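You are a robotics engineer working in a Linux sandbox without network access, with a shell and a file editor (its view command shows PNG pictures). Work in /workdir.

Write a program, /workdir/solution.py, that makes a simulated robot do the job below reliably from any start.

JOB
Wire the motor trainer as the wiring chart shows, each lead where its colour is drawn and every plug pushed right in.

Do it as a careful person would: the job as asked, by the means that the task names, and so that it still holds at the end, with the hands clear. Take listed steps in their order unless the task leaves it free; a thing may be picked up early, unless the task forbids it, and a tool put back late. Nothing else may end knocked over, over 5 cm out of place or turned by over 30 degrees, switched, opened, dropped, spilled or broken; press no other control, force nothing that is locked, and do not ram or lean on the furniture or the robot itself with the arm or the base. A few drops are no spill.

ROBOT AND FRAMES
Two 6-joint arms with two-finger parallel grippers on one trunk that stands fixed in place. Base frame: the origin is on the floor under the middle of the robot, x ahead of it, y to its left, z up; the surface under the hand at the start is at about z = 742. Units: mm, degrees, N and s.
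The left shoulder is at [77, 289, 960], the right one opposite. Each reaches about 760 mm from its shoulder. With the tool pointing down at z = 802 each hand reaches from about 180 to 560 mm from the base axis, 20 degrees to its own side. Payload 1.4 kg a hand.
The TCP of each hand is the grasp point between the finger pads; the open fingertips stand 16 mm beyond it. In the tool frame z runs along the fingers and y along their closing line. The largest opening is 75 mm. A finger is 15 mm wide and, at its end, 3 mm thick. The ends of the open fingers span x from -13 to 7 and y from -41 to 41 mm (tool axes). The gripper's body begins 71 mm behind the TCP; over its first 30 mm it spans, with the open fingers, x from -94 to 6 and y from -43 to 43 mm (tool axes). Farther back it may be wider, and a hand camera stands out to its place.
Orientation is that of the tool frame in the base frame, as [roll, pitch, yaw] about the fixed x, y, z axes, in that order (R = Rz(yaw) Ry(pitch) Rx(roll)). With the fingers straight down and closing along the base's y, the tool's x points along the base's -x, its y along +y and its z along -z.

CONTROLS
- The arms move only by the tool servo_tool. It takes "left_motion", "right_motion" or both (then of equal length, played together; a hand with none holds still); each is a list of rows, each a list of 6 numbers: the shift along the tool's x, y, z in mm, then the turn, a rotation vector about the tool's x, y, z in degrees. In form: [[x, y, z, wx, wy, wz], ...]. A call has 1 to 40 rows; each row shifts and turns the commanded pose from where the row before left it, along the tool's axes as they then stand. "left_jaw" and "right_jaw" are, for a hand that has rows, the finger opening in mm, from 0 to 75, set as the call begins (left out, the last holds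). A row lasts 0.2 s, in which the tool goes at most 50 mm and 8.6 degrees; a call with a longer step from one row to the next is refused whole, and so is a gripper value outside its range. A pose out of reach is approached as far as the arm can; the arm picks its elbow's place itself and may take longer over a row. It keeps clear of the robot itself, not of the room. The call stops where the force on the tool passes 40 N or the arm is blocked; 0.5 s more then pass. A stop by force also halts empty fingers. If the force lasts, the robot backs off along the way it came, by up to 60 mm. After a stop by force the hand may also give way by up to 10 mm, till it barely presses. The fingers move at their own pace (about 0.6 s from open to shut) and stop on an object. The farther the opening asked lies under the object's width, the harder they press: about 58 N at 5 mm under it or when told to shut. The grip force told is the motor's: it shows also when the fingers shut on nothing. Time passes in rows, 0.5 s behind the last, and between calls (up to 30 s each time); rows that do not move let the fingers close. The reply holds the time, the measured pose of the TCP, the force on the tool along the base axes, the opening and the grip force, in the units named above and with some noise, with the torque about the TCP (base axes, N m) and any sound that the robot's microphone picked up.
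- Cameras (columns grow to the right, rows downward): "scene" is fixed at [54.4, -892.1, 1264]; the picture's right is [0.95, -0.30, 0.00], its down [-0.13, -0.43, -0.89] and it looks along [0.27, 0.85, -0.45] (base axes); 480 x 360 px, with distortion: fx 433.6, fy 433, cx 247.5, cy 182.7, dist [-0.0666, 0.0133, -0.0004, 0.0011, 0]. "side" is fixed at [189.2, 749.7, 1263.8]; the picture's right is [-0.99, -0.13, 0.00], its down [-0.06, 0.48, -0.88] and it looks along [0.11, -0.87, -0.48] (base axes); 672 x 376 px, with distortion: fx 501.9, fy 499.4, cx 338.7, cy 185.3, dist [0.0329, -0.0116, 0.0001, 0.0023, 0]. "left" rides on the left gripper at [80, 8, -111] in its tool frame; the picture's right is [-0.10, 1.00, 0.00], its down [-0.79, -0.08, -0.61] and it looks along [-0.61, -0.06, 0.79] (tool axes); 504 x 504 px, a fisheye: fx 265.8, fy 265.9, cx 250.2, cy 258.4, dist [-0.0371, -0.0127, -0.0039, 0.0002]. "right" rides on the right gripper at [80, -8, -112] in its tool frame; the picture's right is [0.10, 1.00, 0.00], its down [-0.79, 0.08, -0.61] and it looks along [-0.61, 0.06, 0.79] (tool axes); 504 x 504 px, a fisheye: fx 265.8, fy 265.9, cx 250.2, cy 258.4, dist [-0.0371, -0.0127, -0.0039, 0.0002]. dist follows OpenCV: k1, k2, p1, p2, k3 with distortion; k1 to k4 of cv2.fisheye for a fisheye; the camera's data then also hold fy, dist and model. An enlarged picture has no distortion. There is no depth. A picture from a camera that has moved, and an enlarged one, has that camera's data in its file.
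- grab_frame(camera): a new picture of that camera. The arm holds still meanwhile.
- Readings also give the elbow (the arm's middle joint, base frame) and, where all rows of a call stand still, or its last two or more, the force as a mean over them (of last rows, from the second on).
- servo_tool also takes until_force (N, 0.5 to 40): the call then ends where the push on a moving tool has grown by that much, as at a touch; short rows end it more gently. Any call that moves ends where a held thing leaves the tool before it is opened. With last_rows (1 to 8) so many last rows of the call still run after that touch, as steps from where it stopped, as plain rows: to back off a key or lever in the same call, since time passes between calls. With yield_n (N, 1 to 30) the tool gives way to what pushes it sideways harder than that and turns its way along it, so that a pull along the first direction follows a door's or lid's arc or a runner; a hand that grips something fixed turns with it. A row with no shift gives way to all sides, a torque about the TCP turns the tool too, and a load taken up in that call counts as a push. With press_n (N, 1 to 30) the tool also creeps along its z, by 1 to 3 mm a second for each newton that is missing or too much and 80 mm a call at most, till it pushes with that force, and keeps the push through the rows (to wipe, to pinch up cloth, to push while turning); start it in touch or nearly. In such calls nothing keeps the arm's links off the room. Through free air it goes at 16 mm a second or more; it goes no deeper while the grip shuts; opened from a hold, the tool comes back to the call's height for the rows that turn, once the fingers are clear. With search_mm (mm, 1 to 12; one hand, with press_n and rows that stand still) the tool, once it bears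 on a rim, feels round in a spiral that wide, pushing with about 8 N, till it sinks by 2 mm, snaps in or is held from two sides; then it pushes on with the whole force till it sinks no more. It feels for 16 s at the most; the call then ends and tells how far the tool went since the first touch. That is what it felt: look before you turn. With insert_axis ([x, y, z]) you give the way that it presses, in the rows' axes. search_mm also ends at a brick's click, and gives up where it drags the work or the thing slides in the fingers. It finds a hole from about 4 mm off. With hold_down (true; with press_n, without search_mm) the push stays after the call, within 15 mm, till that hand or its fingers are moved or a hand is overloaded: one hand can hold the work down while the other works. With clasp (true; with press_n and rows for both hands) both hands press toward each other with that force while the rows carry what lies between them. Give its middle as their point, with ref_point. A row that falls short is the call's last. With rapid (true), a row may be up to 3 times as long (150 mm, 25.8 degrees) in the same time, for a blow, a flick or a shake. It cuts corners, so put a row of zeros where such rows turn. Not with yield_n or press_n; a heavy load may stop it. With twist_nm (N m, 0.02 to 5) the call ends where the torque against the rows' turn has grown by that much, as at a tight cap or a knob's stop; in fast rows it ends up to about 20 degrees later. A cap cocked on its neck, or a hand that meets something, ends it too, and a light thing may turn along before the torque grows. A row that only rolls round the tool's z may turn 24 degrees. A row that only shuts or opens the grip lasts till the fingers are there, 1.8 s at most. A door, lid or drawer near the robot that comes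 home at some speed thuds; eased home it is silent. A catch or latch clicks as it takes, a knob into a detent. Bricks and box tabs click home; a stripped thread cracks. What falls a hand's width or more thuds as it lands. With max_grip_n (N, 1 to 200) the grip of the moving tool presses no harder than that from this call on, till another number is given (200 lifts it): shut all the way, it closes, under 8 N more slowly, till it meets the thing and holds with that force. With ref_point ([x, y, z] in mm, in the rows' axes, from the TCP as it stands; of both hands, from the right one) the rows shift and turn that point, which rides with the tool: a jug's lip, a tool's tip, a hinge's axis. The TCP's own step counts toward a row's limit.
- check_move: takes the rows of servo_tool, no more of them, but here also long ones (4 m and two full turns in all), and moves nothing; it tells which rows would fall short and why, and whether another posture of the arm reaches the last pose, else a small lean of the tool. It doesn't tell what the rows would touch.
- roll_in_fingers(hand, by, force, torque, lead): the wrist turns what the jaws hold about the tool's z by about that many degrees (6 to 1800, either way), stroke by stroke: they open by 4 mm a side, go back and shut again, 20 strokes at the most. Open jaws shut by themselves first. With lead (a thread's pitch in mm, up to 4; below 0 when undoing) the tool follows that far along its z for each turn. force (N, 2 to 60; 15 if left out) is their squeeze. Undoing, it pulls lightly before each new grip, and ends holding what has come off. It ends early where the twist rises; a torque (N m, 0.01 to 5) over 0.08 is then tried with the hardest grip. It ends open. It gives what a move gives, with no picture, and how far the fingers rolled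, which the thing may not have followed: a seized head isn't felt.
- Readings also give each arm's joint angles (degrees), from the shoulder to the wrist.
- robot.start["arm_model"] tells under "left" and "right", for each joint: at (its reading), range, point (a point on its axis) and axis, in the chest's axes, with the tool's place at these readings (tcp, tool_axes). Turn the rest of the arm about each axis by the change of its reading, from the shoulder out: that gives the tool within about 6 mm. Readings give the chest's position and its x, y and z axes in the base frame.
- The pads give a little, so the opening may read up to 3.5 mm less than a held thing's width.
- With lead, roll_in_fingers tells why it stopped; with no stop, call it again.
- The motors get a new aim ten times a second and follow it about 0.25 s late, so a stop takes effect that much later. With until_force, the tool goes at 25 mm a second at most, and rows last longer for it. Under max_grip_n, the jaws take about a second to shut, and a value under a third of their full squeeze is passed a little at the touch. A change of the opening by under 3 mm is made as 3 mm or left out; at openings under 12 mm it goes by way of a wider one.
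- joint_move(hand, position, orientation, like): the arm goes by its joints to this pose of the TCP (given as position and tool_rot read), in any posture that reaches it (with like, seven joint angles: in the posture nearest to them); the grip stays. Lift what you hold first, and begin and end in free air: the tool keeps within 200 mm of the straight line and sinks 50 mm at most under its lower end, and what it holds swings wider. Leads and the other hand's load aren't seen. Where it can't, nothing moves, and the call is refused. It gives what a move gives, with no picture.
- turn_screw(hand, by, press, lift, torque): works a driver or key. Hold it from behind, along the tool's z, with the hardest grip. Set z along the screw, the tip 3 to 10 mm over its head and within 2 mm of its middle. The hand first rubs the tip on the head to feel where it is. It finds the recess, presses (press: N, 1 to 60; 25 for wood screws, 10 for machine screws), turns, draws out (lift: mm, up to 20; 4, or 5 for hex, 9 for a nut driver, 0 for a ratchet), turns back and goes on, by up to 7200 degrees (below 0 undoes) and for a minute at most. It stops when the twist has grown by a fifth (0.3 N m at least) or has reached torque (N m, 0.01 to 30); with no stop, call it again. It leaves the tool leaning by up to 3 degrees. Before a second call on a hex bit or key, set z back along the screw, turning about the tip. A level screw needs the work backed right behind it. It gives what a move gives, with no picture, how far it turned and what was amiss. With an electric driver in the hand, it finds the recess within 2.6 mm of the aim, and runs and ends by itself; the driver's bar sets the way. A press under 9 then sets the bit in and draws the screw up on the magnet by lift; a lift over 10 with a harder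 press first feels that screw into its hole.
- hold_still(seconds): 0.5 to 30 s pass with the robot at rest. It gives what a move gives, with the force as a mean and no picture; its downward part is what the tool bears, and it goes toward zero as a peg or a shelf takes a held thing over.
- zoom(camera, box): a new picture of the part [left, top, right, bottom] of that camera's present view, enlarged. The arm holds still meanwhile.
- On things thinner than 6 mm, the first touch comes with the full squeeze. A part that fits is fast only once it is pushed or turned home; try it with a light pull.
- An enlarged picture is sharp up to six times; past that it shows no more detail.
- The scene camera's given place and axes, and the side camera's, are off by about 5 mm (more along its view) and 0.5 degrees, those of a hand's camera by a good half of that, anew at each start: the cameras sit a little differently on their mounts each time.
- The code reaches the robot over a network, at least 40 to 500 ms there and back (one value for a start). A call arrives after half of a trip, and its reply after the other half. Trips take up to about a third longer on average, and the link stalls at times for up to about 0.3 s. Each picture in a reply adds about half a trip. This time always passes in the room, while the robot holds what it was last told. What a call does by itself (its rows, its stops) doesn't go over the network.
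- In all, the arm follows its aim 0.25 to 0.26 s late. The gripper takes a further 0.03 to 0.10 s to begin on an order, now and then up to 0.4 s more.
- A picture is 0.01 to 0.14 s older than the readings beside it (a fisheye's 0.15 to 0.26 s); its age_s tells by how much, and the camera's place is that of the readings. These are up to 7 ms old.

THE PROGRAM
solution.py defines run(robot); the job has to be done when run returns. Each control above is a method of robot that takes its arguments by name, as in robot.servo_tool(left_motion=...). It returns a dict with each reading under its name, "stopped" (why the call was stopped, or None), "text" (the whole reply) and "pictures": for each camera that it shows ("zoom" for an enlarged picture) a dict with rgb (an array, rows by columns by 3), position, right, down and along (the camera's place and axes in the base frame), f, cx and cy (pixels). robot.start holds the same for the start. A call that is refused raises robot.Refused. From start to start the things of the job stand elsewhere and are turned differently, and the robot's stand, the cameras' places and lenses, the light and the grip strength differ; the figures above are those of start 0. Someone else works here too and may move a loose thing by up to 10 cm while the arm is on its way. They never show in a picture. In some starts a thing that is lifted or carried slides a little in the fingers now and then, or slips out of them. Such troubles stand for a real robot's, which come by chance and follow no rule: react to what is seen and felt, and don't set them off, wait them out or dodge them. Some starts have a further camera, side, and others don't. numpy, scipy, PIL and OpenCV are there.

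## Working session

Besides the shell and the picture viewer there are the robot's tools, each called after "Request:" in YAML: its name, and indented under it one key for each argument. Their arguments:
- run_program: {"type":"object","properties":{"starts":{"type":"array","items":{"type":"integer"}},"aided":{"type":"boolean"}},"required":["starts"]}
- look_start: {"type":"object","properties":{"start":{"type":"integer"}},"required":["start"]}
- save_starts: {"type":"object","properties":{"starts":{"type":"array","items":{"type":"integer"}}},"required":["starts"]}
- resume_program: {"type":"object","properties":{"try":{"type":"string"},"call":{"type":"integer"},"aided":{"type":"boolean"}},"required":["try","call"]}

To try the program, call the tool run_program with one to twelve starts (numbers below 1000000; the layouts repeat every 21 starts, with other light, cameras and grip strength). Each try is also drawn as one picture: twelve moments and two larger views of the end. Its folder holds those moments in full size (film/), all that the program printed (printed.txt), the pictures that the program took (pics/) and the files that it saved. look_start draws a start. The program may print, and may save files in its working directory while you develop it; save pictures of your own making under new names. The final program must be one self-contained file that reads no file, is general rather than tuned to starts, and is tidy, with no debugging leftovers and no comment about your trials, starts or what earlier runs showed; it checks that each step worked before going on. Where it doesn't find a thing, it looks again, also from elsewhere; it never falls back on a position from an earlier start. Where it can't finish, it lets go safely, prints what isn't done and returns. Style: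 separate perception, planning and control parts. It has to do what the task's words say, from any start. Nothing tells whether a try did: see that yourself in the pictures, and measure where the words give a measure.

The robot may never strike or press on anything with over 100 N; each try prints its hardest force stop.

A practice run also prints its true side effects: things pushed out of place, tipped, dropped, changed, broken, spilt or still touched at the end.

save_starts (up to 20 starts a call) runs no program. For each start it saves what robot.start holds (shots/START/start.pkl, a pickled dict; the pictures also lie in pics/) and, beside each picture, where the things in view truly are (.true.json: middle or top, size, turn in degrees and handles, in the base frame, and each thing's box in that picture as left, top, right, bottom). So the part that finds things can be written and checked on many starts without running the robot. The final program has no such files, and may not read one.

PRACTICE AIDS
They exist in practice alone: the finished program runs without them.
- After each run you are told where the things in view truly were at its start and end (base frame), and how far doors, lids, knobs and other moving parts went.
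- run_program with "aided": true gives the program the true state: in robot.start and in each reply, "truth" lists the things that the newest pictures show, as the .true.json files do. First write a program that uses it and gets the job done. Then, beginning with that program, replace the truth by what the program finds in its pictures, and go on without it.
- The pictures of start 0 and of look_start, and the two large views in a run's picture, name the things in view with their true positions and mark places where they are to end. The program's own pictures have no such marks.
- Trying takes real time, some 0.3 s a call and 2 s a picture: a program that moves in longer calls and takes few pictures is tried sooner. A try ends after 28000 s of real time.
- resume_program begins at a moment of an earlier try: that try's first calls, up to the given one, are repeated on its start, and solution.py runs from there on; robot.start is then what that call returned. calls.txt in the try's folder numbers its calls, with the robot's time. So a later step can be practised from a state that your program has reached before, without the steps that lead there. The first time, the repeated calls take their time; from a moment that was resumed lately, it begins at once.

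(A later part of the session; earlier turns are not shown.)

```bash
cd /workdir; cat src/h_room.py src/i_plans.py
```

```text
# ---------------------------------------------------------------------------------------------
# Planning: free space and paths
# ---------------------------------------------------------------------------------------------

# Balls that fill the hand, in the tool frame: x, y, z, radius. A finger's y counts from its pad.
FINGER_BALLS = np.array([[x, r, 14 - back, r] for back, r in zip(range(0, 71, 10), np.linspace(2, 11.8, 8))
                         for x in np.linspace(7 - r, r - 5 - 1.1 * back, 2 + back // 14)])
BODY_BALLS = np.array([[x, y, z, r] for x, z, r in ((-85, -62, 10), (-84, -84, 10), (-4, -84, 10))
                       for y in (-33, 0, 33)]
                      + [[-44, -20, -92, 24], [-44, 20, -92, 24], [-44, 0, -130, 36],
                         [85, 0, -118, 22], [40, 0, -128, 15]], float)


def box_distance(points, low, high):
    beyond = np.maximum(np.asarray(low) - points, points - np.asarray(high))
    return norm(np.maximum(beyond, 0)) + np.minimum(beyond.max(-1), 0)


def blend(hand, start, goal, mm, degrees):
    """Poses along a straight leg, with the wrist's joints turning evenly."""
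    q0, q1 = joints_for(hand, start), joints_for(hand, goal)
    shift = goal[:3, 3] - start[:3, 3]
    turn = max(np.abs(q1 - q0)[3:].max(), norm(rot_vector(start[:3, :3].T @ goal[:3, :3])))
    count = int(max(1, np.ceil(norm(shift) / mm), np.ceil(turn / degrees)))
    while True:
        poses = [pose(forward(hand, q0 + share * (q1 - q0))[:3, :3], start[:3, 3] + share * shift)
                 for share in np.arange(1, count) / count] + [goal]
        if all(norm(rot_vector(a[:3, :3].T @ b[:3, :3])) < 8.4 for a, b in zip([start] + poses, poses)):
            return poses
        count += 1 + count // 4


def path(hand, poses, mm, degrees):
    return [T for a, b in zip(poses, poses[1:]) for T in blend(hand, a, b, mm, degrees)]


class Room:
    """What the hands have to keep clear of."""

    MOUNT = ([-300, -470, 825], [178, 470, 900])
    SHOULDER = ([0, 220, 825], [140, 380, 1030])
    MOTOR = ([78, -12, 0], [120, 72, 38])
    CHART = ([-216, -138, -100], [216, 165, 9])
    CHART_FEET = ([-150, -190, -100], [150, 0, 3])
    WALL_BEHIND_CHART = 37.0
    EDGE_BEFORE_CHART = 340.0

    def __init__(self, calibration):
        self.calibration = calibration
        self.plugged = {}
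        self.chart = None  # its pose in the bench's frame

    def chart_pose(self):
        """As measured, or else about where a chart behind the trainer would stand."""
        if self.chart is not None:
            return self.calibration.bench @ self.chart
        return pose(CHART_TURN, self.calibration.panel[:3, 3] + [165, -20, 135])

    def socket(self, index):
        return apply(self.calibration.panel, SOCKETS[index])

    def distance(self, points, may_touch=0.0, on_panel=False):
        """From points to the nearest thing; may_touch is added for the surface that is worked on."""
        local = apply(inverse(self.calibration.panel), points)
        raised = local + np.multiply.outer(may_touch, UP)
        chart = self.chart_pose()
        on_chart = apply(inverse(chart), points)
        distances = [raised[:, 2] + PANEL_Z - TABLE_Z,
                     box_distance(raised if on_panel else local, [*-PANEL_HALF, -100], [*PANEL_HALF, 0]),
                     box_distance(local, *self.MOTOR), box_distance(points, *self.MOUNT),
                     box_distance(on_chart, *self.CHART), box_distance(on_chart, *self.CHART_FEET),
                     chart[0, 3] + self.WALL_BEHIND_CHART - points[:, 0]]
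        for socket in self.plugged:
            distances.append(box_distance(local - SOCKETS[socket], [0, 0, 0], [0, 0, 40]) - 6)
        return np.min(distances, 0)

    def over_panel(self, place):
        return (np.abs(apply(inverse(self.calibration.panel), place)[:2]) < PANEL_HALF + 10).all()

    def on_table(self, place):
        """Whether a place lies over the part of the table where a lead can have got to."""
        ahead = place[0] - self.chart_pose()[0, 3]
        return -self.EDGE_BEFORE_CHART - 10 < ahead < 50 and abs(place[1] - self.calibration.panel[1, 3]) < 480

    def elbow_room(self, place):
        """How far a place on the table lies from its edge and from what stands round it."""
        local = apply(inverse(self.calibration.panel), place)
        chart = self.chart_pose()[:2, 3]
        return min(box_distance(local[:2], -PANEL_HALF, PANEL_HALF) + 30, place[0] - self.MOUNT[1][0],
                   box_distance(place[:2] - chart, [-35, self.CHART[0][0]], [99, self.CHART[1][0]]),
                   chart[0] + self.WALL_BEHIND_CHART - place[0], place[0] - chart[0] + self.EDGE_BEFORE_CHART + 30)

    def clearance(self, hand, T, jaw):
        """How far the arm stays from everything; the fingertips may reach down to a surface."""
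        _, joints, axes = chain(hand, joints_for(hand, T))
        finger = FINGER_BALLS + [0, jaw / 2, 0, 0]
        balls = np.vstack([finger, finger * [1, -1, 1, 1], BODY_BALLS])
        points = np.vstack([apply(T, balls[:, :3]), joints[3], joints[4], joints[2:4].mean(0),
                            joints[4] + 65 * HANDS[hand] * axes[4]])
        radii = np.r_[balls[:, 3], 45, 42, 40, 42]
        may_touch = np.where(np.arange(len(points)) < 2 * len(finger), 12.0, 0.0)
        to_shoulder = box_distance(points[:len(balls)] * [1, HANDS[hand], 1], *self.SHOULDER) - balls[:, 3]
        return min((self.distance(points, may_touch, self.over_panel(T[:3, 3])) - radii).min(), to_shoulder.min())

    def reaches(self, hand, T, margin=3.0):
        return joint_margin(joints_for(hand, self.calibration.reading_for(hand, T))) > margin

    def slack(self, hand, poses, jaw):
        """The least of clearance and joint margin along a path through poses."""
        return min(min(self.clearance(hand, T, jaw), joint_margin(joints_for(hand, T)) + 8)
                   for T in path(hand, poses, 25, 8))

    def above(self, hand, T, height, jaw):
        """A pose over another at a height, drawn toward open space where it has to be."""
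        lifted = shifted(T, UP * max(0.0, height - T[2, 3]))
        open_space = np.array([330.0, 0.6 * lifted[1, 3], lifted[2, 3]])
        options = [eased(hand, shifted(lifted, unit(open_space - lifted[:3, 3]) * d)) for d in range(0, 141, 20)]
        return max(options, key=lambda T: min(self.clearance(hand, T, jaw), 25,
                                              joint_margin(joints_for(hand, T)) + 20))

    def route(self, hand, start, goal, jaw, height):
        """Poses that lead from start to goal, crossing at a height, or one for each end, or over it."""
        wanted = min(12.0, self.clearance(hand, start, jaw), self.clearance(hand, goal, jaw)) - 3
        routes = []
        for higher in (0, 40, 90):
            first, last = np.broadcast_to(height, 2) + higher
            poses = [self.above(hand, start, first, jaw), self.above(hand, goal, last, jaw), goal]
            middle = hand_pose(np.array([340.0, (start[1, 3] + goal[1, 3]) / 2, max(first, last) + 20]), 0, 15)
            for way in (poses, [poses[0], middle, *poses[1:]]):
                routes.append((self.slack(hand, [start, *way], jaw), way))
                if routes[-1][0] > min(wanted, 7):
                    return way
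        slack, way = max(routes, key=lambda route: route[0])
        note("  tight route", slack, wanted)  #dev
        return way if slack > min(wanted, 0) else None


def parking_pose(hand):
    return hand_pose(np.array([270.0, 420.0 * HANDS[hand], 1000.0]), 0)


def viewpoint(calibration, hand, target, facing, steepness, distance):
    """The pose from which the hand's camera sees a target clear of the fingers."""
    ahead = 12
    point = calibration.mount[hand][:3, 3] + distance * np.array([-sin(ahead), 0, cos(ahead)])
    return hand_pose(target, facing, steepness - ahead, 0, point)


# ---------------------------------------------------------------------------------------------
# Planning: views, grasps, pivots and insertions
# ---------------------------------------------------------------------------------------------

GRASP_JAW, HOLD_JAW, RELEASE_JAW = 28.0, 12.0, 26.0
LEAD_REACH = 195.0   # the farthest that a held plug is taken from its lead's other socket
CARRYING_HEIGHT = PANEL_Z + 100  # any higher, and a lead's loose end is dragged up against the trainer
PIVOT_DEPTH = 18.0   # of the pin's tip under the wall's top edge
PIVOT_SLANT = 18.0   # of the plug at the wall, with only its pin touching
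PIVOT_LOSS = {1: 7.0, -1: 10.0}  # of a swing that is raised or lowered, as the pads spring back
SEATING_SWINGS = (5.0, 45.0)
SWING_COSTS = {-72: 4.5, -50: 1, -42: 1, -20: 4, 50: 4, 68: 3.5, 80: 2.5, 88: 2.5, 96: 4.5}


@dataclass
class Errand:
    """One plug's way into a socket.

    tether is the place of its lead's other plug once that is seated, trail a place toward which
    its cable trails, swing the way in which it is best held, and retries how often it has failed
    to go home.
    """
    colour: str
    socket: int
    tether: np.ndarray
    trail: np.ndarray
    swing: float = None
    retries: int = 0

    def sidestep(self, facing):
        """Where the plug comes down. A retry begins beside the socket, to pass a cable that arches over it."""
        return 20.0 * bool(self.retries) * heading(facing + (270, 0, 90, 180)[self.retries % 4])


def cheapest(options, is_possible):
    """The first possible plan of (cost, plan) pairs, by rising cost."""
    return next((plan for _, plan in sorted(options, key=lambda o: o[0]) if is_possible(plan)), None)


def outward(hand, place):
    return azimuth(place - shoulder(hand))


def plan_view(room, hand, target, facing=None, steepness=22, distance=280):
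    """A pose that sees a target about as asked, or as near to that as the room allows."""
    facing = outward(hand, target) if facing is None else facing
    options = [(abs(turn) / 30 + abs(lean) / 10 + farther / 50,
                viewpoint(room.calibration, hand, target, facing + turn, steepness + lean, distance + farther))
               for turn in (0, -30, 30, -60, 60, -90, 90) for lean in (0, -10, -20, -30, 10, 20, 30)
               for farther in (0, 40, 80)]

    def over_cables(T):
        near = any(norm(T[:2, 3] - room.socket(socket)[:2]) < 150 for socket in room.plugged)
        return T[2, 3] > PANEL_Z + (145 if near else 70)

    return cheapest(options, lambda T: over_cables(T) and room.reaches(hand, T, 6) and room.clearance(hand, T, 75) > 22)


@dataclass
class Grasp:
    """The tool's pose and opening round a plug, the swing with which it will be held, and the room it asks for."""
    pose: np.ndarray
    jaw: float
    swing: float
    margin: float
    cost: float

    @property
    def hover(self):
        return shifted(self.pose, 35 * UP)


@dataclass
class Pick:
    """Which hand takes which plug, how and where to."""
    hand: str
    plug: np.ndarray
    grasp: Grasp
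    errand: Errand
    cost: float


def grasps_of(plug, tried):
    """Grasps across a plug's rear half; the shutting fingers square a plug that lies askew."""
    tried = [T for T in tried if norm(T[:3, 3] - plug[:3, 3]) < 35]
    slope = max(0.0, -plug[2, 2] - 0.1)  # a rear end that its cable holds up sinks under the hand
    for turn, tilt, spin in itertools.product(np.arange(0, 360, 7.5), range(42, -25, -6), range(-21, 22, 7)):
        R = rot_z(azimuth(plug[:3, 2]) + turn) @ rot_x(spin) @ rot_y(180 - tilt)
        axis = plug[:3, 2] @ R
        askew = abs(axis[1])
        if askew < 0.8:
            behind = PINCH_BEHIND_MIDDLE - 1 + min(3.0, 2.5 * (axis[0] > 0) + 4 * max(0.0, slope - 0.1))
            place = apply(plug, [0, 0, 10 * askew - behind]) + UP * (9 * abs(sin(spin)) - min(2.0, 12 * slope))
            cost = (askew * 5) ** 2 + (spin / 9) ** 2 + abs(tilt - 30) / 100 + max(0, -tilt) / 8
            cost += sum(max(0, 4 - 8 * np.linalg.norm(R - T[:3, :3])) for T in tried)
            for narrower, margin, risk in ((0, 2.5, 0), (7, 2.5, 2.3), (7, -1.0, 7)):
                yield Grasp(pose(R, place - R @ PINCH), GRASP_JAW - narrower + 22 * askew,
                            atan2(axis[0], axis[2]), margin, cost + risk)


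def can_grasp(room, hand, grasp):
    return all(room.clearance(hand, T, grasp.jaw) > grasp.margin and room.reaches(hand, T)
               for T in (grasp.pose, grasp.hover))


def plan_grasp(room, hand, plug, errand, tried):
    """A grasp in which the plug can be seated, or from which it can be swung pin-down."""

    @functools.cache
    def leads_on(swing):
        return bool(plan_facing(room, hand, errand, held_plug(swing)) is not None
                    or plan_pivot(room, hand, plug, held_plug(swing), errand))

    grasps = [grasp for grasp in grasps_of(plug, tried) if min(SWING_COSTS) < grasp.swing < max(SWING_COSTS)]
    for grasp in grasps:
        grasp.cost += np.interp(grasp.swing, list(SWING_COSTS), list(SWING_COSTS.values()))
    return cheapest([(grasp.cost, grasp) for grasp in grasps],
                    lambda grasp: can_grasp(room, hand, grasp) and leads_on(4 * round(grasp.swing / 4)))


def crowding(room, T, camera, target):
    """A cost for standing plugs and their cables being near the hand or in its line of sight."""
    if not room.plugged:
        return 0.0
    local = inverse(room.calibration.panel) @ T
    posts = np.array([SOCKETS[s] + z * UP for s in room.plugged for z in (10, 30, 50, 70)])
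    eye, target = apply(local, camera[:3, 3]), apply(inverse(room.calibration.panel), target)
    sight = target + np.linspace(0, 0.8, 16)[:, None] * (eye - target)
    balls = np.vstack([FINGER_BALLS, BODY_BALLS])
    near = (norm(apply(local, balls[:, :3])[:, None] - posts) - balls[:, 3:]).min()
    return max(0.0, 22 - norm(sight[:, None] - posts).min()) / 4 + max(0.0, 32 - near) / 8


def seating_pose(room, socket, facing, plug):
    """The tool's pose that holds a plug upright and home in a socket."""
    home = apply(room.calibration.panel, standing_plug(socket)[:3, 3])
    return pose(rot_z(facing) @ rot_y(180), home) @ inverse(plug)


def can_seat(room, hand, socket, facing, plug):
    T = seating_pose(room, socket, facing, plug)
    return all(room.clearance(hand, U, RELEASE_JAW) > 5 and room.reaches(hand, U)
               for U in (T, shifted(T, 45 * UP)))


def seating_options(room, hand, errand, plug):
    """(cost, facing) pairs. The wrist should bear the push, and the cable not hide the plug."""
    place = room.socket(errand.socket)
    for facing in outward(hand, place) + np.arange(-100, 101, 10):
        T = seating_pose(room, errand.socket, facing, plug)
        q = joints_for(hand, T)
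        give = joint_give(hand, q, apply(plug, TIP), -25 * UP)
        aside = abs(wrap(facing - azimuth(place - errand.trail)))
        yield (norm(give[3:]) / 6 + max(0, 15 - joint_margin(q)) / 3 + max(0, 15 - joint_margin(q + give)) / 3
               + crowding(room, T, room.calibration.mount[hand], place)
               + max(0, 45 - aside) / 12 + max(0, aside - 80) / 40), facing


def plan_facing(room, hand, errand, plug, tried=()):
    """The best way to face while a held plug is seated, away from the ways already tried."""
    if not SEATING_SWINGS[0] < swing_of(plug) < SEATING_SWINGS[1]:
        return None
    options = [(cost + sum(max(0, 30 - abs(facing - other)) / 5 for other in tried), facing)
               for cost, facing in seating_options(room, hand, errand, plug)]
    return cheapest(options, lambda facing: can_seat(room, hand, errand.socket, facing, plug))


def plan_swing(room, hand, errand):
    """The swing with which a plug is best held for a socket, with some leeway if possible."""
    options = [(cost + abs(swing - 20) / 8 + (6 - leeway), (facing, swing, leeway))
               for swing in range(12, 41, 4) for cost, facing in seating_options(room, hand, errand, held_plug(swing))
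               for leeway in (6, 3, 0)]
    plan = cheapest(options, lambda p: all(can_seat(room, hand, errand.socket, p[0], held_plug(p[1] + off))
                                           for off in (-p[2], p[2] / 2)))
    return None if plan is None else plan[1]


def push_direction(hand, T, plug):
    """Straight down, or leant as little as the soft wrist needs to bear the push."""
    q, tip = joints_for(hand, T), apply(plug, TIP)
    return min((lean * heading(a) - UP for lean in (0, 0.1, 0.2) for a in range(0, 360, 30)),
               key=lambda push: max(7, *np.abs(joint_give(hand, q, tip, 20 * push)[3:])) + 5 * norm(push[:2]))


@dataclass
class Pivot:
    """Poses that lead up to a wall, press the pin on it while the hand tilts, and back off."""
    inward: np.ndarray
    near: list
    along: list
    away: np.ndarray


def pivot_at(wall, inward, plug, wanted):
    """The hand faces the wall to raise a plug's swing, and backs against it to lower it."""
    swing, lever = swing_of(plug), norm(apply(plug, TIP) - PINCH)
    sense = 1 if wanted > swing else -1

    def at(slant, tilt, back=0.0):
        pinch = wall - heading(inward) * (lever * sin(slant) + 2 + back) + UP * lever * cos(slant)
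        return hand_pose(pinch, inward + 90 - 90 * sense, tilt, 0, PINCH)

    last = wanted + sense * (PIVOT_SLANT + PIVOT_LOSS[sense])
    slant = min(np.clip(abs(swing - 6) - 18, 42, 54), abs(last - swing))
    first = swing + sense * slant
    return Pivot(heading(inward), [shifted(at(slant, first, 18), 25 * UP), at(slant, first, 5)],
                 [at(PIVOT_SLANT, tilt) for tilt in np.linspace(first, last, 4)],
                 shifted(at(PIVOT_SLANT, last, 14), 12 * UP))


def plan_pivot(room, hand, start, plug, errand):
    """The poses for a pivot at the handiest free stretch of the trainer's walls."""
    panel, (half_x, half_y) = room.calibration.panel, PANEL_HALF
    sites = [([side * half_x, y], [-side, 0]) for side in (-1, 1) for y in range(-80, 81, 10)]
    sites += [([x, -half_y], [0, 1]) for x in range(-125, 126, 25)]
    options = []
    for (spot, inward), skew in itertools.product(sites, (0, -12, 12, -24, 24)):
        wall = apply(panel, [*spot, -PIVOT_DEPTH])
        span = 0 if errand.tether is None else norm(wall - errand.tether)
        if span < LEAD_REACH:
            pivot = pivot_at(wall, azimuth(panel[:3, :2] @ inward) + skew, plug, errand.swing)
            near = min([norm(SOCKETS[s, :2] - spot) for s in room.plugged], default=60)
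            turn = wrap(azimuth(pivot.away[:3, 1]) - azimuth(start[:3, 1]))
            way = norm(wall - start[:3, 3]) + norm(wall - room.socket(errand.socket))
            options.append((way / 60 + abs(skew) / 8 + max(0, 60 - near) / 8 + abs(turn) / 45
                            + 3 * inward[1] + max(0, span - 120) / 25, pivot))
    return cheapest(options, lambda pivot: all(
        room.clearance(hand, T, HOLD_JAW) > 5 and room.reaches(hand, T, 6)
        for T in (pivot.along[0], pivot.along[-1], *pivot.near, pivot.away)))


def laying_pose(R, plug, place):
    """The tool's pose, turned as R, that sets a held plug down on a place."""
    T = pose(R, place - R @ PINCH)
    lowest = min(apply(T @ plug, TIP)[2] - 2, *apply(T, [[7, 0, 16], [-5, 0, 16]])[:, 2])
    return shifted(T, (place[2] + 1 - lowest) * UP)


def open_places(room, hand, others):
    """(cost, place) pairs for laying a plug down on a hand's side, apart from other plugs."""
    for x, y in itertools.product((200, 230, 260, 290), range(-90, 91, 30)):
        place = apply(room.calibration.panel, [-HANDS[hand] * x, y, TABLE_Z - PANEL_Z])
        near = min([norm(other[:3, 3] - place) for other in others], default=70)
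        yield max(0, 70 - near) / 12 + max(0, 130 - room.elbow_room(place)) / 15 + abs(place[0] - 370) / 100, place


def plan_shift(room, hand, plug, tether, others, tried):
    """A grasp and a laying pose that take a plug from a tight spot out into the open."""
    grasp = cheapest([(grasp.cost, grasp) for grasp in grasps_of(plug, tried)],
                     lambda grasp: can_grasp(room, hand, grasp))
    options = []
    for cost, place in open_places(room, hand, others) if grasp else ():
        if norm(place - plug[:3, 3]) > 40 and (tether is None or norm(place - tether) < LEAD_REACH + 55):
            astray = azimuth(grasp.pose[:3, :3] @ held_plug(grasp.swing)[:3, 2]) - outward(hand, place)
            options += [(cost + abs(turn) / 90 + max(0, abs(wrap(astray + turn)) - 50) / 20,
                         laying_pose(rot_z(turn) @ grasp.pose[:3, :3], held_plug(grasp.swing), place))
                        for turn in range(-120, 121, 30)]
    T = cheapest(options, lambda T: room.clearance(hand, T, GRASP_JAW) > 6 and room.reaches(hand, T, 4))
    return None if T is None else (grasp, T)


def plan_cable_grasp(room, hand, stretches, tried):
    """A grasp square across one of some stretches of a lying cable."""
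    return cheapest([(grasp.cost - min(room.elbow_room(stretch[:3, 3]), 110) / 30, grasp)
                     for stretch in stretches for grasp in grasps_of(stretch, tried) if grasp.cost < 9],
                    lambda grasp: can_grasp(room, hand, grasp))


def plan_towing(room, hand, T, errand, others):
    """Poses from which a lead hangs free by its held plug, and then trails its other end down in the open."""
    socket, options = room.socket(errand.socket), []
    for (cost, place), turn, tilt in itertools.product(open_places(room, hand, others), range(-90, 91, 30), (0, 20, 40)):
        way = [hand_pose(np.r_[(place + share * (socket - place))[:2], TABLE_Z + height], outward(hand, place) + turn, tilt)
               for share, height in ((0, LEAD_LENGTH + 20), (0, LEAD_LENGTH - 30), (0.6, 220))]
        options.append((cost + norm(rot_vector(T[:3, :3].T @ way[0][:3, :3])) / 60, way))
    return cheapest(options, lambda way: all(room.reaches(hand, T, 8) and room.clearance(hand, T, HOLD_JAW) > 20
                                             for T in way))


def plan_resting(room, hand, tether, others):
    """A pose in the open where a plug can be left if its errand fails."""
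    options = [(cost + (0 if tether is None else max(0, norm(place - tether) - LEAD_REACH) / 10),
                hand_pose(place + PLUG_RADIUS * UP, outward(hand, place), 30, 0, PINCH))
               for cost, place in open_places(room, hand, others)]
    return cheapest(options, lambda T: room.clearance(hand, T, GRASP_JAW) > 6 and room.reaches(hand, T, 4))


def carrying_height(place, tether):
    """How high a plug is carried: over the other cables as far as its own lead allows."""
    if tether is None:
        return CARRYING_HEIGHT
    return CARRYING_HEIGHT + np.clip(np.sqrt(max(0, 168 ** 2 - norm((place - tether)[:2]) ** 2)) - 70, 0, 55)
```

```bash
cd /workdir; cat src/m_arm.py src/n_skills.py
```

```text
# ---------------------------------------------------------------------------------------------
# Control: one arm
# ---------------------------------------------------------------------------------------------

class Setback(Exception):
    """A step didn't work out; the job looks again and goes on from what it then sees."""


class OutOfReach(Setback):
    """A loose plug lies where it can't be grasped."""


class OutOfSight(OutOfReach):
    """A loose plug isn't found."""


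class Arm:
    """Moves one arm by true poses and takes its pictures."""

    def __init__(self, robot, room, hand):
        self.robot, self.room, self.calibration, self.hand = robot, room, room.calibration, hand
        self.reply = robot.start
        self.command = read_pose(robot.start, hand)
        self.sightings = 0  # pictures in which the panel was made out
        self.greys = []
        self.snapped = False  # whether a plug was heard to snap in

    @property
    def read(self):
        return read_pose(self.reply, self.hand)

    @property
    def pose(self):
        return self.calibration.true(self.hand, self.read)

    @property
    def gap(self):
        return self.reply[self.hand + "_finger_gap"]

    @property
    def lag(self):
        """How far the tool is under its commanded place."""
        return self.command[2, 3] - self.read[2, 3]

    squeeze = property(lambda self: self.reply[self.hand + "_finger_force"])  #dev
    force = property(lambda self: np.array(self.reply.get(self.hand + "_mean force", self.reply[self.hand + "_force"])))  #dev
    def play(self, commands, jaw=None, **options):
        """Commands a pose for each row; tells whether all of them were played."""
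        if jaw is not None:
            options[self.hand + "_jaw"] = jaw
        commands = path(self.hand, [self.command] + [in_range(self.hand, T) for T in commands], 45, 8)
        for first in range(0, len(commands), 40):
            part = [self.command, *commands[first:first + 40]]
            rows = [pose_step(inverse(a) @ b).tolist() for a, b in zip(part, part[1:])]
            try:
                self.reply = self.robot.servo_tool(**{self.hand + "_motion": rows}, **options)
            except self.robot.Refused as refusal:
                raise Setback(f"a move was refused: {refusal}") from refusal
            self.snapped |= "snap" in str(self.reply.get("heard"))
            self.command = part[-1]
            if self.reply["stopped"] or "out of reach" in self.reply["text"]:
                self.command = self.read
                note("STOP", self.hand, self.reply["stopped"], self.force)  #dev
                return False
        return True

    def go(self, *goals, mm=30, degrees=6, **options):
        legs = [self.command] + [self.calibration.reading_for(self.hand, goal) for goal in goals]
        if not self.play(path(self.hand, legs, mm, degrees), **options):
            raise Setback("the arm met something on its way")

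    def descend(self, goal, point, heights):
        """Comes straight down over a goal, and works off the joints' friction on the way."""
        for height in heights:
            wanted = self.calibration.reading_for(self.hand, shifted(goal, height * UP))
            error = apply(wanted, point) - apply(self.read, point)
            note("      desc", height, -error)  #dev
            step = shifted(self.command, error * [0.7, 0.7, 1])
            if norm(error) > 30 or not self.play(blend(self.hand, self.command, step, 6, 3)):
                raise Setback("the arm is held back")

    def grip(self, opening, force=None, rows=4):
        options = {} if force is None else {"max_grip_n": force}
        self.play([self.command] * rows, jaw=opening, **options)

    def picture(self):
        """A new picture; where it shows the panel, it also sharpens the calibration."""
        calibration = self.calibration
        picture = Picture(self.robot.grab_frame(camera=self.hand)["pictures"][self.hand])
        guess = inverse(calibration.panel) @ calibration.camera(self.hand, picture)
        uncovered = 0.65 - 0.037 * len(self.room.plugged)
        seen = track_panel(picture, guess, uncovered) or track_panel(picture, search_panel(picture, guess))
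        picture.fixed = seen is not None and calibration.update(self.hand, picture, *seen)
        if picture.fixed:
            self.sightings += 1
            greys = socket_grey(picture, seen[0])
            note("  grey", len(greys), np.median(greys, 0) if len(greys) else None)  #dev
            if len(greys) >= 8 and len(self.greys) < 8:
                self.greys.append(np.median(greys, 0))
        if self.greys:
            picture.neutral = np.median(self.greys, 0)
        picture.pose = calibration.camera(self.hand, picture)
        if picture.fixed and np.sqrt(np.trace(seen[1][:3, :3])) < 0.8:
            picture.pose = calibration.panel @ seen[0]
        return picture

    def close_up(self, wide, place, radius):
        """An enlarged picture of a place that a picture just taken shows."""
        half = max(42, radius * wide.focal[0] / norm(place - wide.pose[:3, 3]))
        x, y = np.clip(wide.project(place), half, np.array(wide.rgb.shape[1::-1]) - half)
        box = [int(v) for v in (x - half, y - half, x + half, y + half)]
        picture = Picture(self.robot.zoom(camera=self.hand, box=box)["pictures"]["zoom"], wide.neutral)
        picture.pose = wide.pose @ inverse(wide.read) @ picture.read
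        return picture


# ---------------------------------------------------------------------------------------------
# Control: what a hand does with a plug
# ---------------------------------------------------------------------------------------------

FIRM_GRIP, CABLE_GRIP, LOOSE_GRIP = 200, 15, 4
FULL_HOLD = 10.55  # the pads shut farther on a plug that they hold only by a corner
PUSHES = [(16, 0), (17, 0.5), (17, 0.9), (20, 0.9), (23, 0.9), (26, 0.9), (30, 0.6), (34, 0)]  # N, rocking N m
TAUT_LEAD = 15.0  # the pull at which a carrying move ends; the joints' friction alone shows as up to 11 N
CAUGHT_LAG = 17.0  # a free hand trails its command by less
CROSSING_HEIGHT = PANEL_Z + 185  # over the loops of the seated leads


class Hand(Arm):
    """An arm that travels round things, and picks, pivots and seats plugs."""

    def __init__(self, robot, room, hand):
        super().__init__(robot, room, hand)
        self.plug = None    # the held plug's pose in the tool frame
        self.origin = None  # a pose in which it can be put back on the table
        self.in_socket = False
        self.views = []

    def travel(self, goal, height=CROSSING_HEIGHT, jaw=None, **options):
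        """Rises, crosses and comes down. The fingers open only once they are out of the cables."""
        way = self.room.route(self.hand, self.pose, goal, max(self.gap, jaw or 0), height)
        if way is None:
            raise Setback("there is no free way")
        if jaw is not None and jaw > self.gap + 10 and self.pose[2, 3] < CROSSING_HEIGHT - 50:
            self.go(way.pop(0), **options)
        self.go(*way, jaw=jaw, **options)

    def carry(self, goal, tether, low=False, wary=False):
        """Travels with a plug; if wary or bound away from its lead's seated end, only while the lead is slack."""
        if tether is not None:
            wary |= norm(goal[:3, 3] - tether) > max(150, norm(self.pose[:3, 3] - tether) + 20)
        heights = goal[2, 3] if low else [carrying_height(T[:3, 3], tether) for T in (self.pose, goal)]
        self.travel(goal, heights, mm=20, **({"until_force": TAUT_LEAD} if wary else {}))

    def stays_off_trainer(self, goal):
        return self.room.distance(np.linspace(self.pose[:3, 3], goal[:3, 3], 12)).min() > 25

    def park(self):
        if norm(self.pose[:3, 3] - parking_pose(self.hand)[:3, 3]) > 40:
            self.travel(parking_pose(self.hand))

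    def look(self, target, **view):
        """A picture of a target, or None if there is no way to get one."""
        T = plan_view(self.room, self.hand, target, **view)
        if T is None or self.room.route(self.hand, self.pose, T, 75, CROSSING_HEIGHT) is None:
            return None
        self.travel(T, jaw=75)
        return self.view()

    def view(self):
        """A picture with open fingers. The first few of these also tell where the camera sits."""
        picture = self.picture()
        if len(self.views) < 9:
            self.views.append(picture)
            mount = measure_mount(self.views, self.calibration.read_mount[self.hand])
            if mount is not None and len(self.views) > 4:
                self.calibration.move_mount(self.hand, mount)
        return picture

    def sighted_pose(self):
        """The tool's true pose as a new picture shows it, and that picture."""
        wide = self.picture()
        return wide.pose @ inverse(self.calibration.mount[self.hand]), wide

    def check_hold(self):
        if not 8.5 < self.gap < 15:
            raise Setback("the plug isn't between the fingers")

    def last_look(self, grasp, plug, colour):
        """How far a plug lies from where it was seen. Its cable may hide it from one place."""
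        shows = False
        for aside in ([0, 0, 0], [0, 12, -12], [0, -12, -12]):
            self.go(grasp.hover @ pose(np.eye(3), aside)) if any(aside) else self.travel(grasp.hover, jaw=grasp.jaw)
            close = self.close_up(self.picture(), plug[:3, 3], 35)
            fit = find_plug_near(close, plug, colour)
            note("  hover", pose_step(inverse(plug) @ fit.plug), fit.body, presence(close, plug, colour))  #dev
            if fit.body >= 0.55:
                return fit.plug[:3, 3] - plug[:3, 3]
            shows |= presence(close, plug, colour) > 0.2
        if not shows:
            raise Setback("the plug isn't where it was seen")
        return np.zeros(3)

    def pick(self, grasp, plug, colour):
        T = shifted(grasp.pose, self.last_look(grasp, plug, colour))
        self.go(shifted(T, 14 * UP), mm=10)
        self.descend(T, PINCH, (8, 3, -2))
        note("  down", apply(self.pose, PINCH) - apply(T, PINCH), self.force)  #dev
        self.grip(0, LOOSE_GRIP, rows=10)
        if self.gap > 13.3:
            note("  reshut", self.gap)  #dev
            self.play([shifted(self.command, 3 * UP)] * 4, jaw=min(self.gap + 7, 75))
        self.grip(0, FIRM_GRIP, rows=3)
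        note("  shut", apply(self.pose, PINCH) - apply(T, PINCH), self.gap, self.squeeze)  #dev
        if self.gap < FULL_HOLD:  #dev
            self.close_up(self.picture(), apply(self.pose, PINCH), 40)  #dev
        if 7 < self.gap < FULL_HOLD:
            self.grip(RELEASE_JAW, rows=3)
            self.play([shifted(self.command, 3 * plug[:3, 2] - 2.5 * UP)] * 2)
            self.grip(0, LOOSE_GRIP, rows=10)
            self.grip(0, FIRM_GRIP, rows=3)
            note("  REGRIP", apply(self.pose, PINCH) - apply(T, PINCH), self.gap)  #dev
        self.plug = held_plug(grasp.swing)
        self.check_hold()
        self.origin = T
        self.go(shifted(T, 45 * UP), mm=12)
        self.check_hold()

    def drag_cable(self, grasp, T):
        """Pinches a lying cable, and sets it down at another pose with its plugs trailing."""
        self.travel(grasp.hover, jaw=grasp.jaw)
        self.descend(grasp.pose, PINCH, (16, 8, 3, -2, -3))
        self.grip(0, CABLE_GRIP, rows=8)
        self.go(shifted(grasp.pose, 35 * UP), mm=12)
        note("  cable", self.gap, self.squeeze)  #dev
        if self.gap < 0.5:
            raise Setback("the cable isn't between the fingers")
        self.lay_down(T, None)

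    def lay_down(self, T, tether):
        self.carry(shifted(T, 25 * UP), tether, wary=True)
        self.go(T, mm=6)
        self.let_go()

    def let_go(self):
        self.grip(max(RELEASE_JAW, min(self.gap + 10, 75)), rows=3)
        self.plug, self.origin, self.in_socket = None, None, False
        self.go(shifted(self.pose, 45 * UP), mm=12)

    def rises_freely(self, T):
        """Rises from a pose to the crossing height in steps; tells whether nothing held the hand back."""
        for step in path(self.hand, [T, self.room.above(self.hand, T, CROSSING_HEIGHT, RELEASE_JAW)], 15, 8):
            if self.lag > CAUGHT_LAG:
                break
            self.play(blend(self.hand, self.command, self.calibration.reading_for(self.hand, step), 16, 4))
        note("  lag", self.lag, self.pose[2, 3])  #dev
        return self.lag < CAUGHT_LAG

    def withdraw(self):
        """Leaves the seated leads. If one has caught on the hand, that comes back down and rolls to shed it."""
        start = shifted(self.pose, -3 * UP)
        if self.rises_freely(self.pose):
            return
        for roll in (90, -90, 135, -135, 45, -45, 90):
            T = start @ pose(rot_z(roll), np.zeros(3))
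            if all(self.room.clearance(self.hand, shifted(U, 40 * UP), HOLD_JAW) > 8
                   for U in blend(self.hand, start, T, 20, 8)):
                note("CAUGHT", roll)  #dev
                self.go(start, T, mm=10, degrees=5, jaw=HOLD_JAW + 4)
                if self.rises_freely(T):
                    return
        raise Setback("a lead has caught on the hand")

    def empty(self, tether):
        """Puts a held plug back where it was picked up; one that is in a socket stays there."""
        with contextlib.suppress(Setback):
            if self.origin is not None and not self.in_socket:
                self.grip(0, FIRM_GRIP, rows=2)
                self.check_hold()
                place = apply(self.origin, PINCH) - PLUG_RADIUS * UP
                self.lay_down(laying_pose(self.origin[:3, :3], self.plug, place), tether)
        with contextlib.suppress(Setback):
            if self.plug is not None or self.gap < HOLD_JAW:
                self.let_go()

    def tow(self, errand, others):
        """Lifts the held plug's lead off the table and lays its other end down in the open, unless it snags."""
        way = plan_towing(self.room, self.hand, self.pose, errand, others)
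        note("TOW", way and apply(inverse(self.calibration.panel), way[0][:3, 3]), way and way[0][:3, 3])  #dev
        if way:
            errand.trail = np.r_[way[0][:2, 3], TABLE_Z + PLUG_RADIUS]
            with contextlib.suppress(Setback):
                self.travel(way[0], (CARRYING_HEIGHT, way[0][2, 3]), mm=20, until_force=TAUT_LEAD + 2)
                self.play([self.command] * 10)
                self.go(*way[1:], mm=10)
            self.picture()  #dev
            self.check_hold()

    def pressing(self, goal, force, moment=(0, 0, 0)):
        """The command that sets the joints so far past a goal that the plug's tip pushes with a force."""
        read = self.calibration.reading_for(self.hand, goal)
        q, force = joints_for(self.hand, read), read[:3, :3] @ goal[:3, :3].T @ force
        return forward(self.hand, q + joint_give(self.hand, q, apply(self.plug, TIP), force, moment))

    def press(self, goal, force, rocking=0.0):
        """Pushes with the plug; a moment that rocks it all round frees a pin that binds askew."""
        commands = blend(self.hand, self.command, self.pressing(goal, force), 4, 3)
        if rocking:
            commands += [self.pressing(goal, force, rocking * heading(a)) for a in range(0, 361, 40)] + commands[-1:]
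        return self.play(commands + commands[-1:])

    def pivot(self, errand):
        """Swings the held plug pin-down against a wall of the trainer, in a loose grip."""
        plan = plan_pivot(self.room, self.hand, self.pose, self.plug, errand)
        if plan is None:
            raise Setback("no wall is in reach")
        note("PIVOT", swing_of(self.plug), "to", errand.swing, apply(inverse(self.calibration.panel), plan.away[:3, 3]))  #dev
        self.carry(plan.near[0], errand.tether, low=self.stays_off_trainer(plan.near[0]))
        self.go(plan.near[1], mm=10)
        self.grip(0, LOOSE_GRIP, rows=2)
        note("  loose", self.gap, self.squeeze)  #dev
        push = 1.5
        for stage in plan.along:
            for _ in range(3):
                self.check_hold()
                self.press(stage, push * plan.inward)
                lag = (apply(stage, PINCH) - apply(self.pose, PINCH)) @ plan.inward
                note("    push", push, "lag", lag, pose_step(inverse(stage) @ self.pose), self.force)  #dev
                push = np.clip(push + 0.18 * lag, 0, 4.5 if lag < 6 else 7)
                if lag < 3:
                    break
        self.grip(0, FIRM_GRIP, rows=3)
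        self.go(plan.away, mm=8)
        self.check_hold()
        short = np.sign(errand.swing - swing_of(self.plug)) * np.clip(1.6 * lag, -5, 50)
        self.plug = held_plug(errand.swing - short, slide_of(self.plug))

    def present(self, errand, tried):
        """Brings the held plug over its socket and measures how it sits.

        Gives the way to face, or None if the plug has to be swung again. Where a picture leaves a
        doubt, another is taken against another background.
        """
        context(socket=errand.socket, colour=errand.colour, hand=self.hand, calibration=self.calibration)  #dev
        pictures, tried = [], list(tried)
        for enough in (0.8, 0.7, 0.55):
            facing = plan_facing(self.room, self.hand, errand, self.plug, tried)
            if facing is None:
                return None
            T = shifted(seating_pose(self.room, errand.socket, facing, self.plug), (PIN_LENGTH + 18) * UP)
            self.carry(shifted(T, errand.sidestep(facing)), errand.tether, low=bool(pictures))
            self.check_hold()
            tool, wide = self.sighted_pose()
            pictures.append(self.close_up(wide, apply(tool @ self.plug, [0, 0, 12]), 30).in_frame(tool))
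            dump("held", pictures[-1], tool, self.plug)  #dev
            plug, sure = find_held_plug(pictures, errand.colour)
            note("  holds", swing_of(plug), "for", swing_of(self.plug), "facing", facing, apply(inverse(plug), PINCH), "sure", sure)  #dev
            if sure >= enough:
                self.plug = plug
                if swing_of(plug) > SEATING_SWINGS[0] and can_seat(self.room, self.hand, errand.socket, facing, plug):
                    return facing
            elif swing_of(plug) < 0 and len(pictures) > 1:
                break
            else:
                tried.append(facing)
        if sure < enough:
            raise Setback("the plug can't be made out in the fingers")
        return None

    def find_socket(self, errand, facing):
        """Feels for the socket with the pin; gives the pose that has the tip at its mouth, or None."""
        self.snapped, astray, aside = False, 0, errand.sidestep(facing)
        for ahead in (0, 0, 1.2, -1.2, 2.4, -2.4):
            self.check_hold()
            tip = apply(self.plug, TIP)
            aim = shifted(seating_pose(self.room, errand.socket, facing, self.plug),
                          ahead * heading(facing) + PIN_LENGTH * UP)
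            self.go(shifted(aim, aside + 13 * UP), mm=8, degrees=3)
            tool, _ = self.sighted_pose()
            note("  line", ahead, pose_step(inverse(self.pose) @ tool))  #dev
            mouth = aim @ inverse(tool) @ self.pose
            self.descend(shifted(mouth, aside), tip, (8, 5))
            self.descend(mouth, tip, (5, 5, 4, 2.5, 0, -3.5) if aside.any() else (2.5, 0, -3.5))
            self.press(shifted(mouth, -7 * UP), -4 * UP)
            if self.depth(mouth) > 2.5:
                self.press(shifted(mouth, -14 * UP), -10 * UP)
                if self.depth(mouth) > 6.5 or self.snapped:
                    self.in_socket = True
                    return mouth
            astray += not self.learn_from_miss(errand.socket)
            self.go(shifted(mouth, 8 * UP), mm=6)
            aside = np.zeros(3)
            if astray == 2:
                break
        return None

    def learn_from_miss(self, socket):
        """Corrects the held plug's distance from the camera, as its tip now rests on the panel.

        Tells whether the arm got near the socket at all.
        """
        tool, wide = self.sighted_pose()
        tip = apply(tool @ self.plug, TIP)
        note("  MISSED", apply(inverse(self.calibration.panel), tip) - SOCKETS[socket])  #dev
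        dump("miss", self.close_up(wide, apply(tool @ self.plug, [0, 0, 14]), 28).in_frame(tool), tool, self.plug)  #dev
        sight, too_low = tip - wide.pose[:3, 3], PANEL_Z + 0.6 - tip[2]
        near = norm((tip - self.room.socket(socket))[:2]) < 5
        if near and abs(too_low) < 4:
            self.plug = inverse(tool) @ shifted(tool @ self.plug, np.clip(0.6 * too_low, -1.5, 1.5) * sight / sight[2])
        return near

    def depth(self, mouth):
        """How far the plug's tip is under the panel."""
        tip = apply(self.plug, TIP)
        note("    tip", apply(self.pose, tip) - apply(mouth, tip), self.force, (joints_for(self.hand, self.command) - joints_for(self.hand, self.read)).round(), self.reply.get("heard"))  #dev
        return (apply(mouth, tip) - apply(self.pose, tip))[2]

    def push_home(self, mouth, pushes):
        """Pushes harder and harder till the plug is heard to snap in, and eases off."""
        home = shifted(mouth, -PIN_LENGTH * UP)
        push = push_direction(self.hand, home, self.plug)
        note("    lean", push)  #dev
        for force, rocking in pushes:
            played = self.press(home, force * push, rocking)
            self.depth(mouth)  #dev
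            if played and self.snapped:
                self.press(home, (force + 2) * push)
            if self.snapped or not played:
                break
        self.press(self.pose, 0 * UP)

    def take_standing(self, errand, rise, tried):
        """Grips a plug that stands in a socket, facing a new way; gives the pose that has its tip at the mouth."""
        plug = held_plug(errand.swing)
        facing = plan_facing(self.room, self.hand, errand, plug, tried)
        if facing is None:
            raise Setback("the socket is out of reach")
        tried.append(facing)
        self.travel(shifted(seating_pose(self.room, errand.socket, facing, plug), (rise + 32) * UP), jaw=RELEASE_JAW)
        tool, _ = self.sighted_pose()
        home = seating_pose(self.room, errand.socket, facing, plug) @ inverse(tool) @ self.pose
        self.descend(home, PINCH, rise + np.array([22, 12, 5, 0]))
        self.grip(0, FIRM_GRIP, rows=5)
        self.plug, self.in_socket = plug, True
        self.check_hold()
        return shifted(home, PIN_LENGTH * UP)

    def pull_out(self, mouth):
        """Draws the gripped plug straight out of its socket, rocking it as it goes."""
        for force in (7, 10, 13, 16, 20, 25, 32):
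            self.press(self.pose, force * UP, 0.5)
            self.check_hold()
            if self.depth(mouth) < PIN_LENGTH - 8:
                break
        self.go(shifted(mouth, 25 * UP), mm=6)
        self.check_hold()
        self.in_socket = False

    def inspect(self, wide, socket, colour):
        """From a picture just taken: how far a plug stands out, or None, and whether it shows at all."""
        close = self.close_up(wide, self.room.socket(socket) + 17 * UP, 30).in_frame(self.calibration.panel)
        dump("rise", close, socket, colour)  #dev
        return measure_rise(close, socket, colour), presence(close, standing_plug(socket, 3), colour) > 0.4
```

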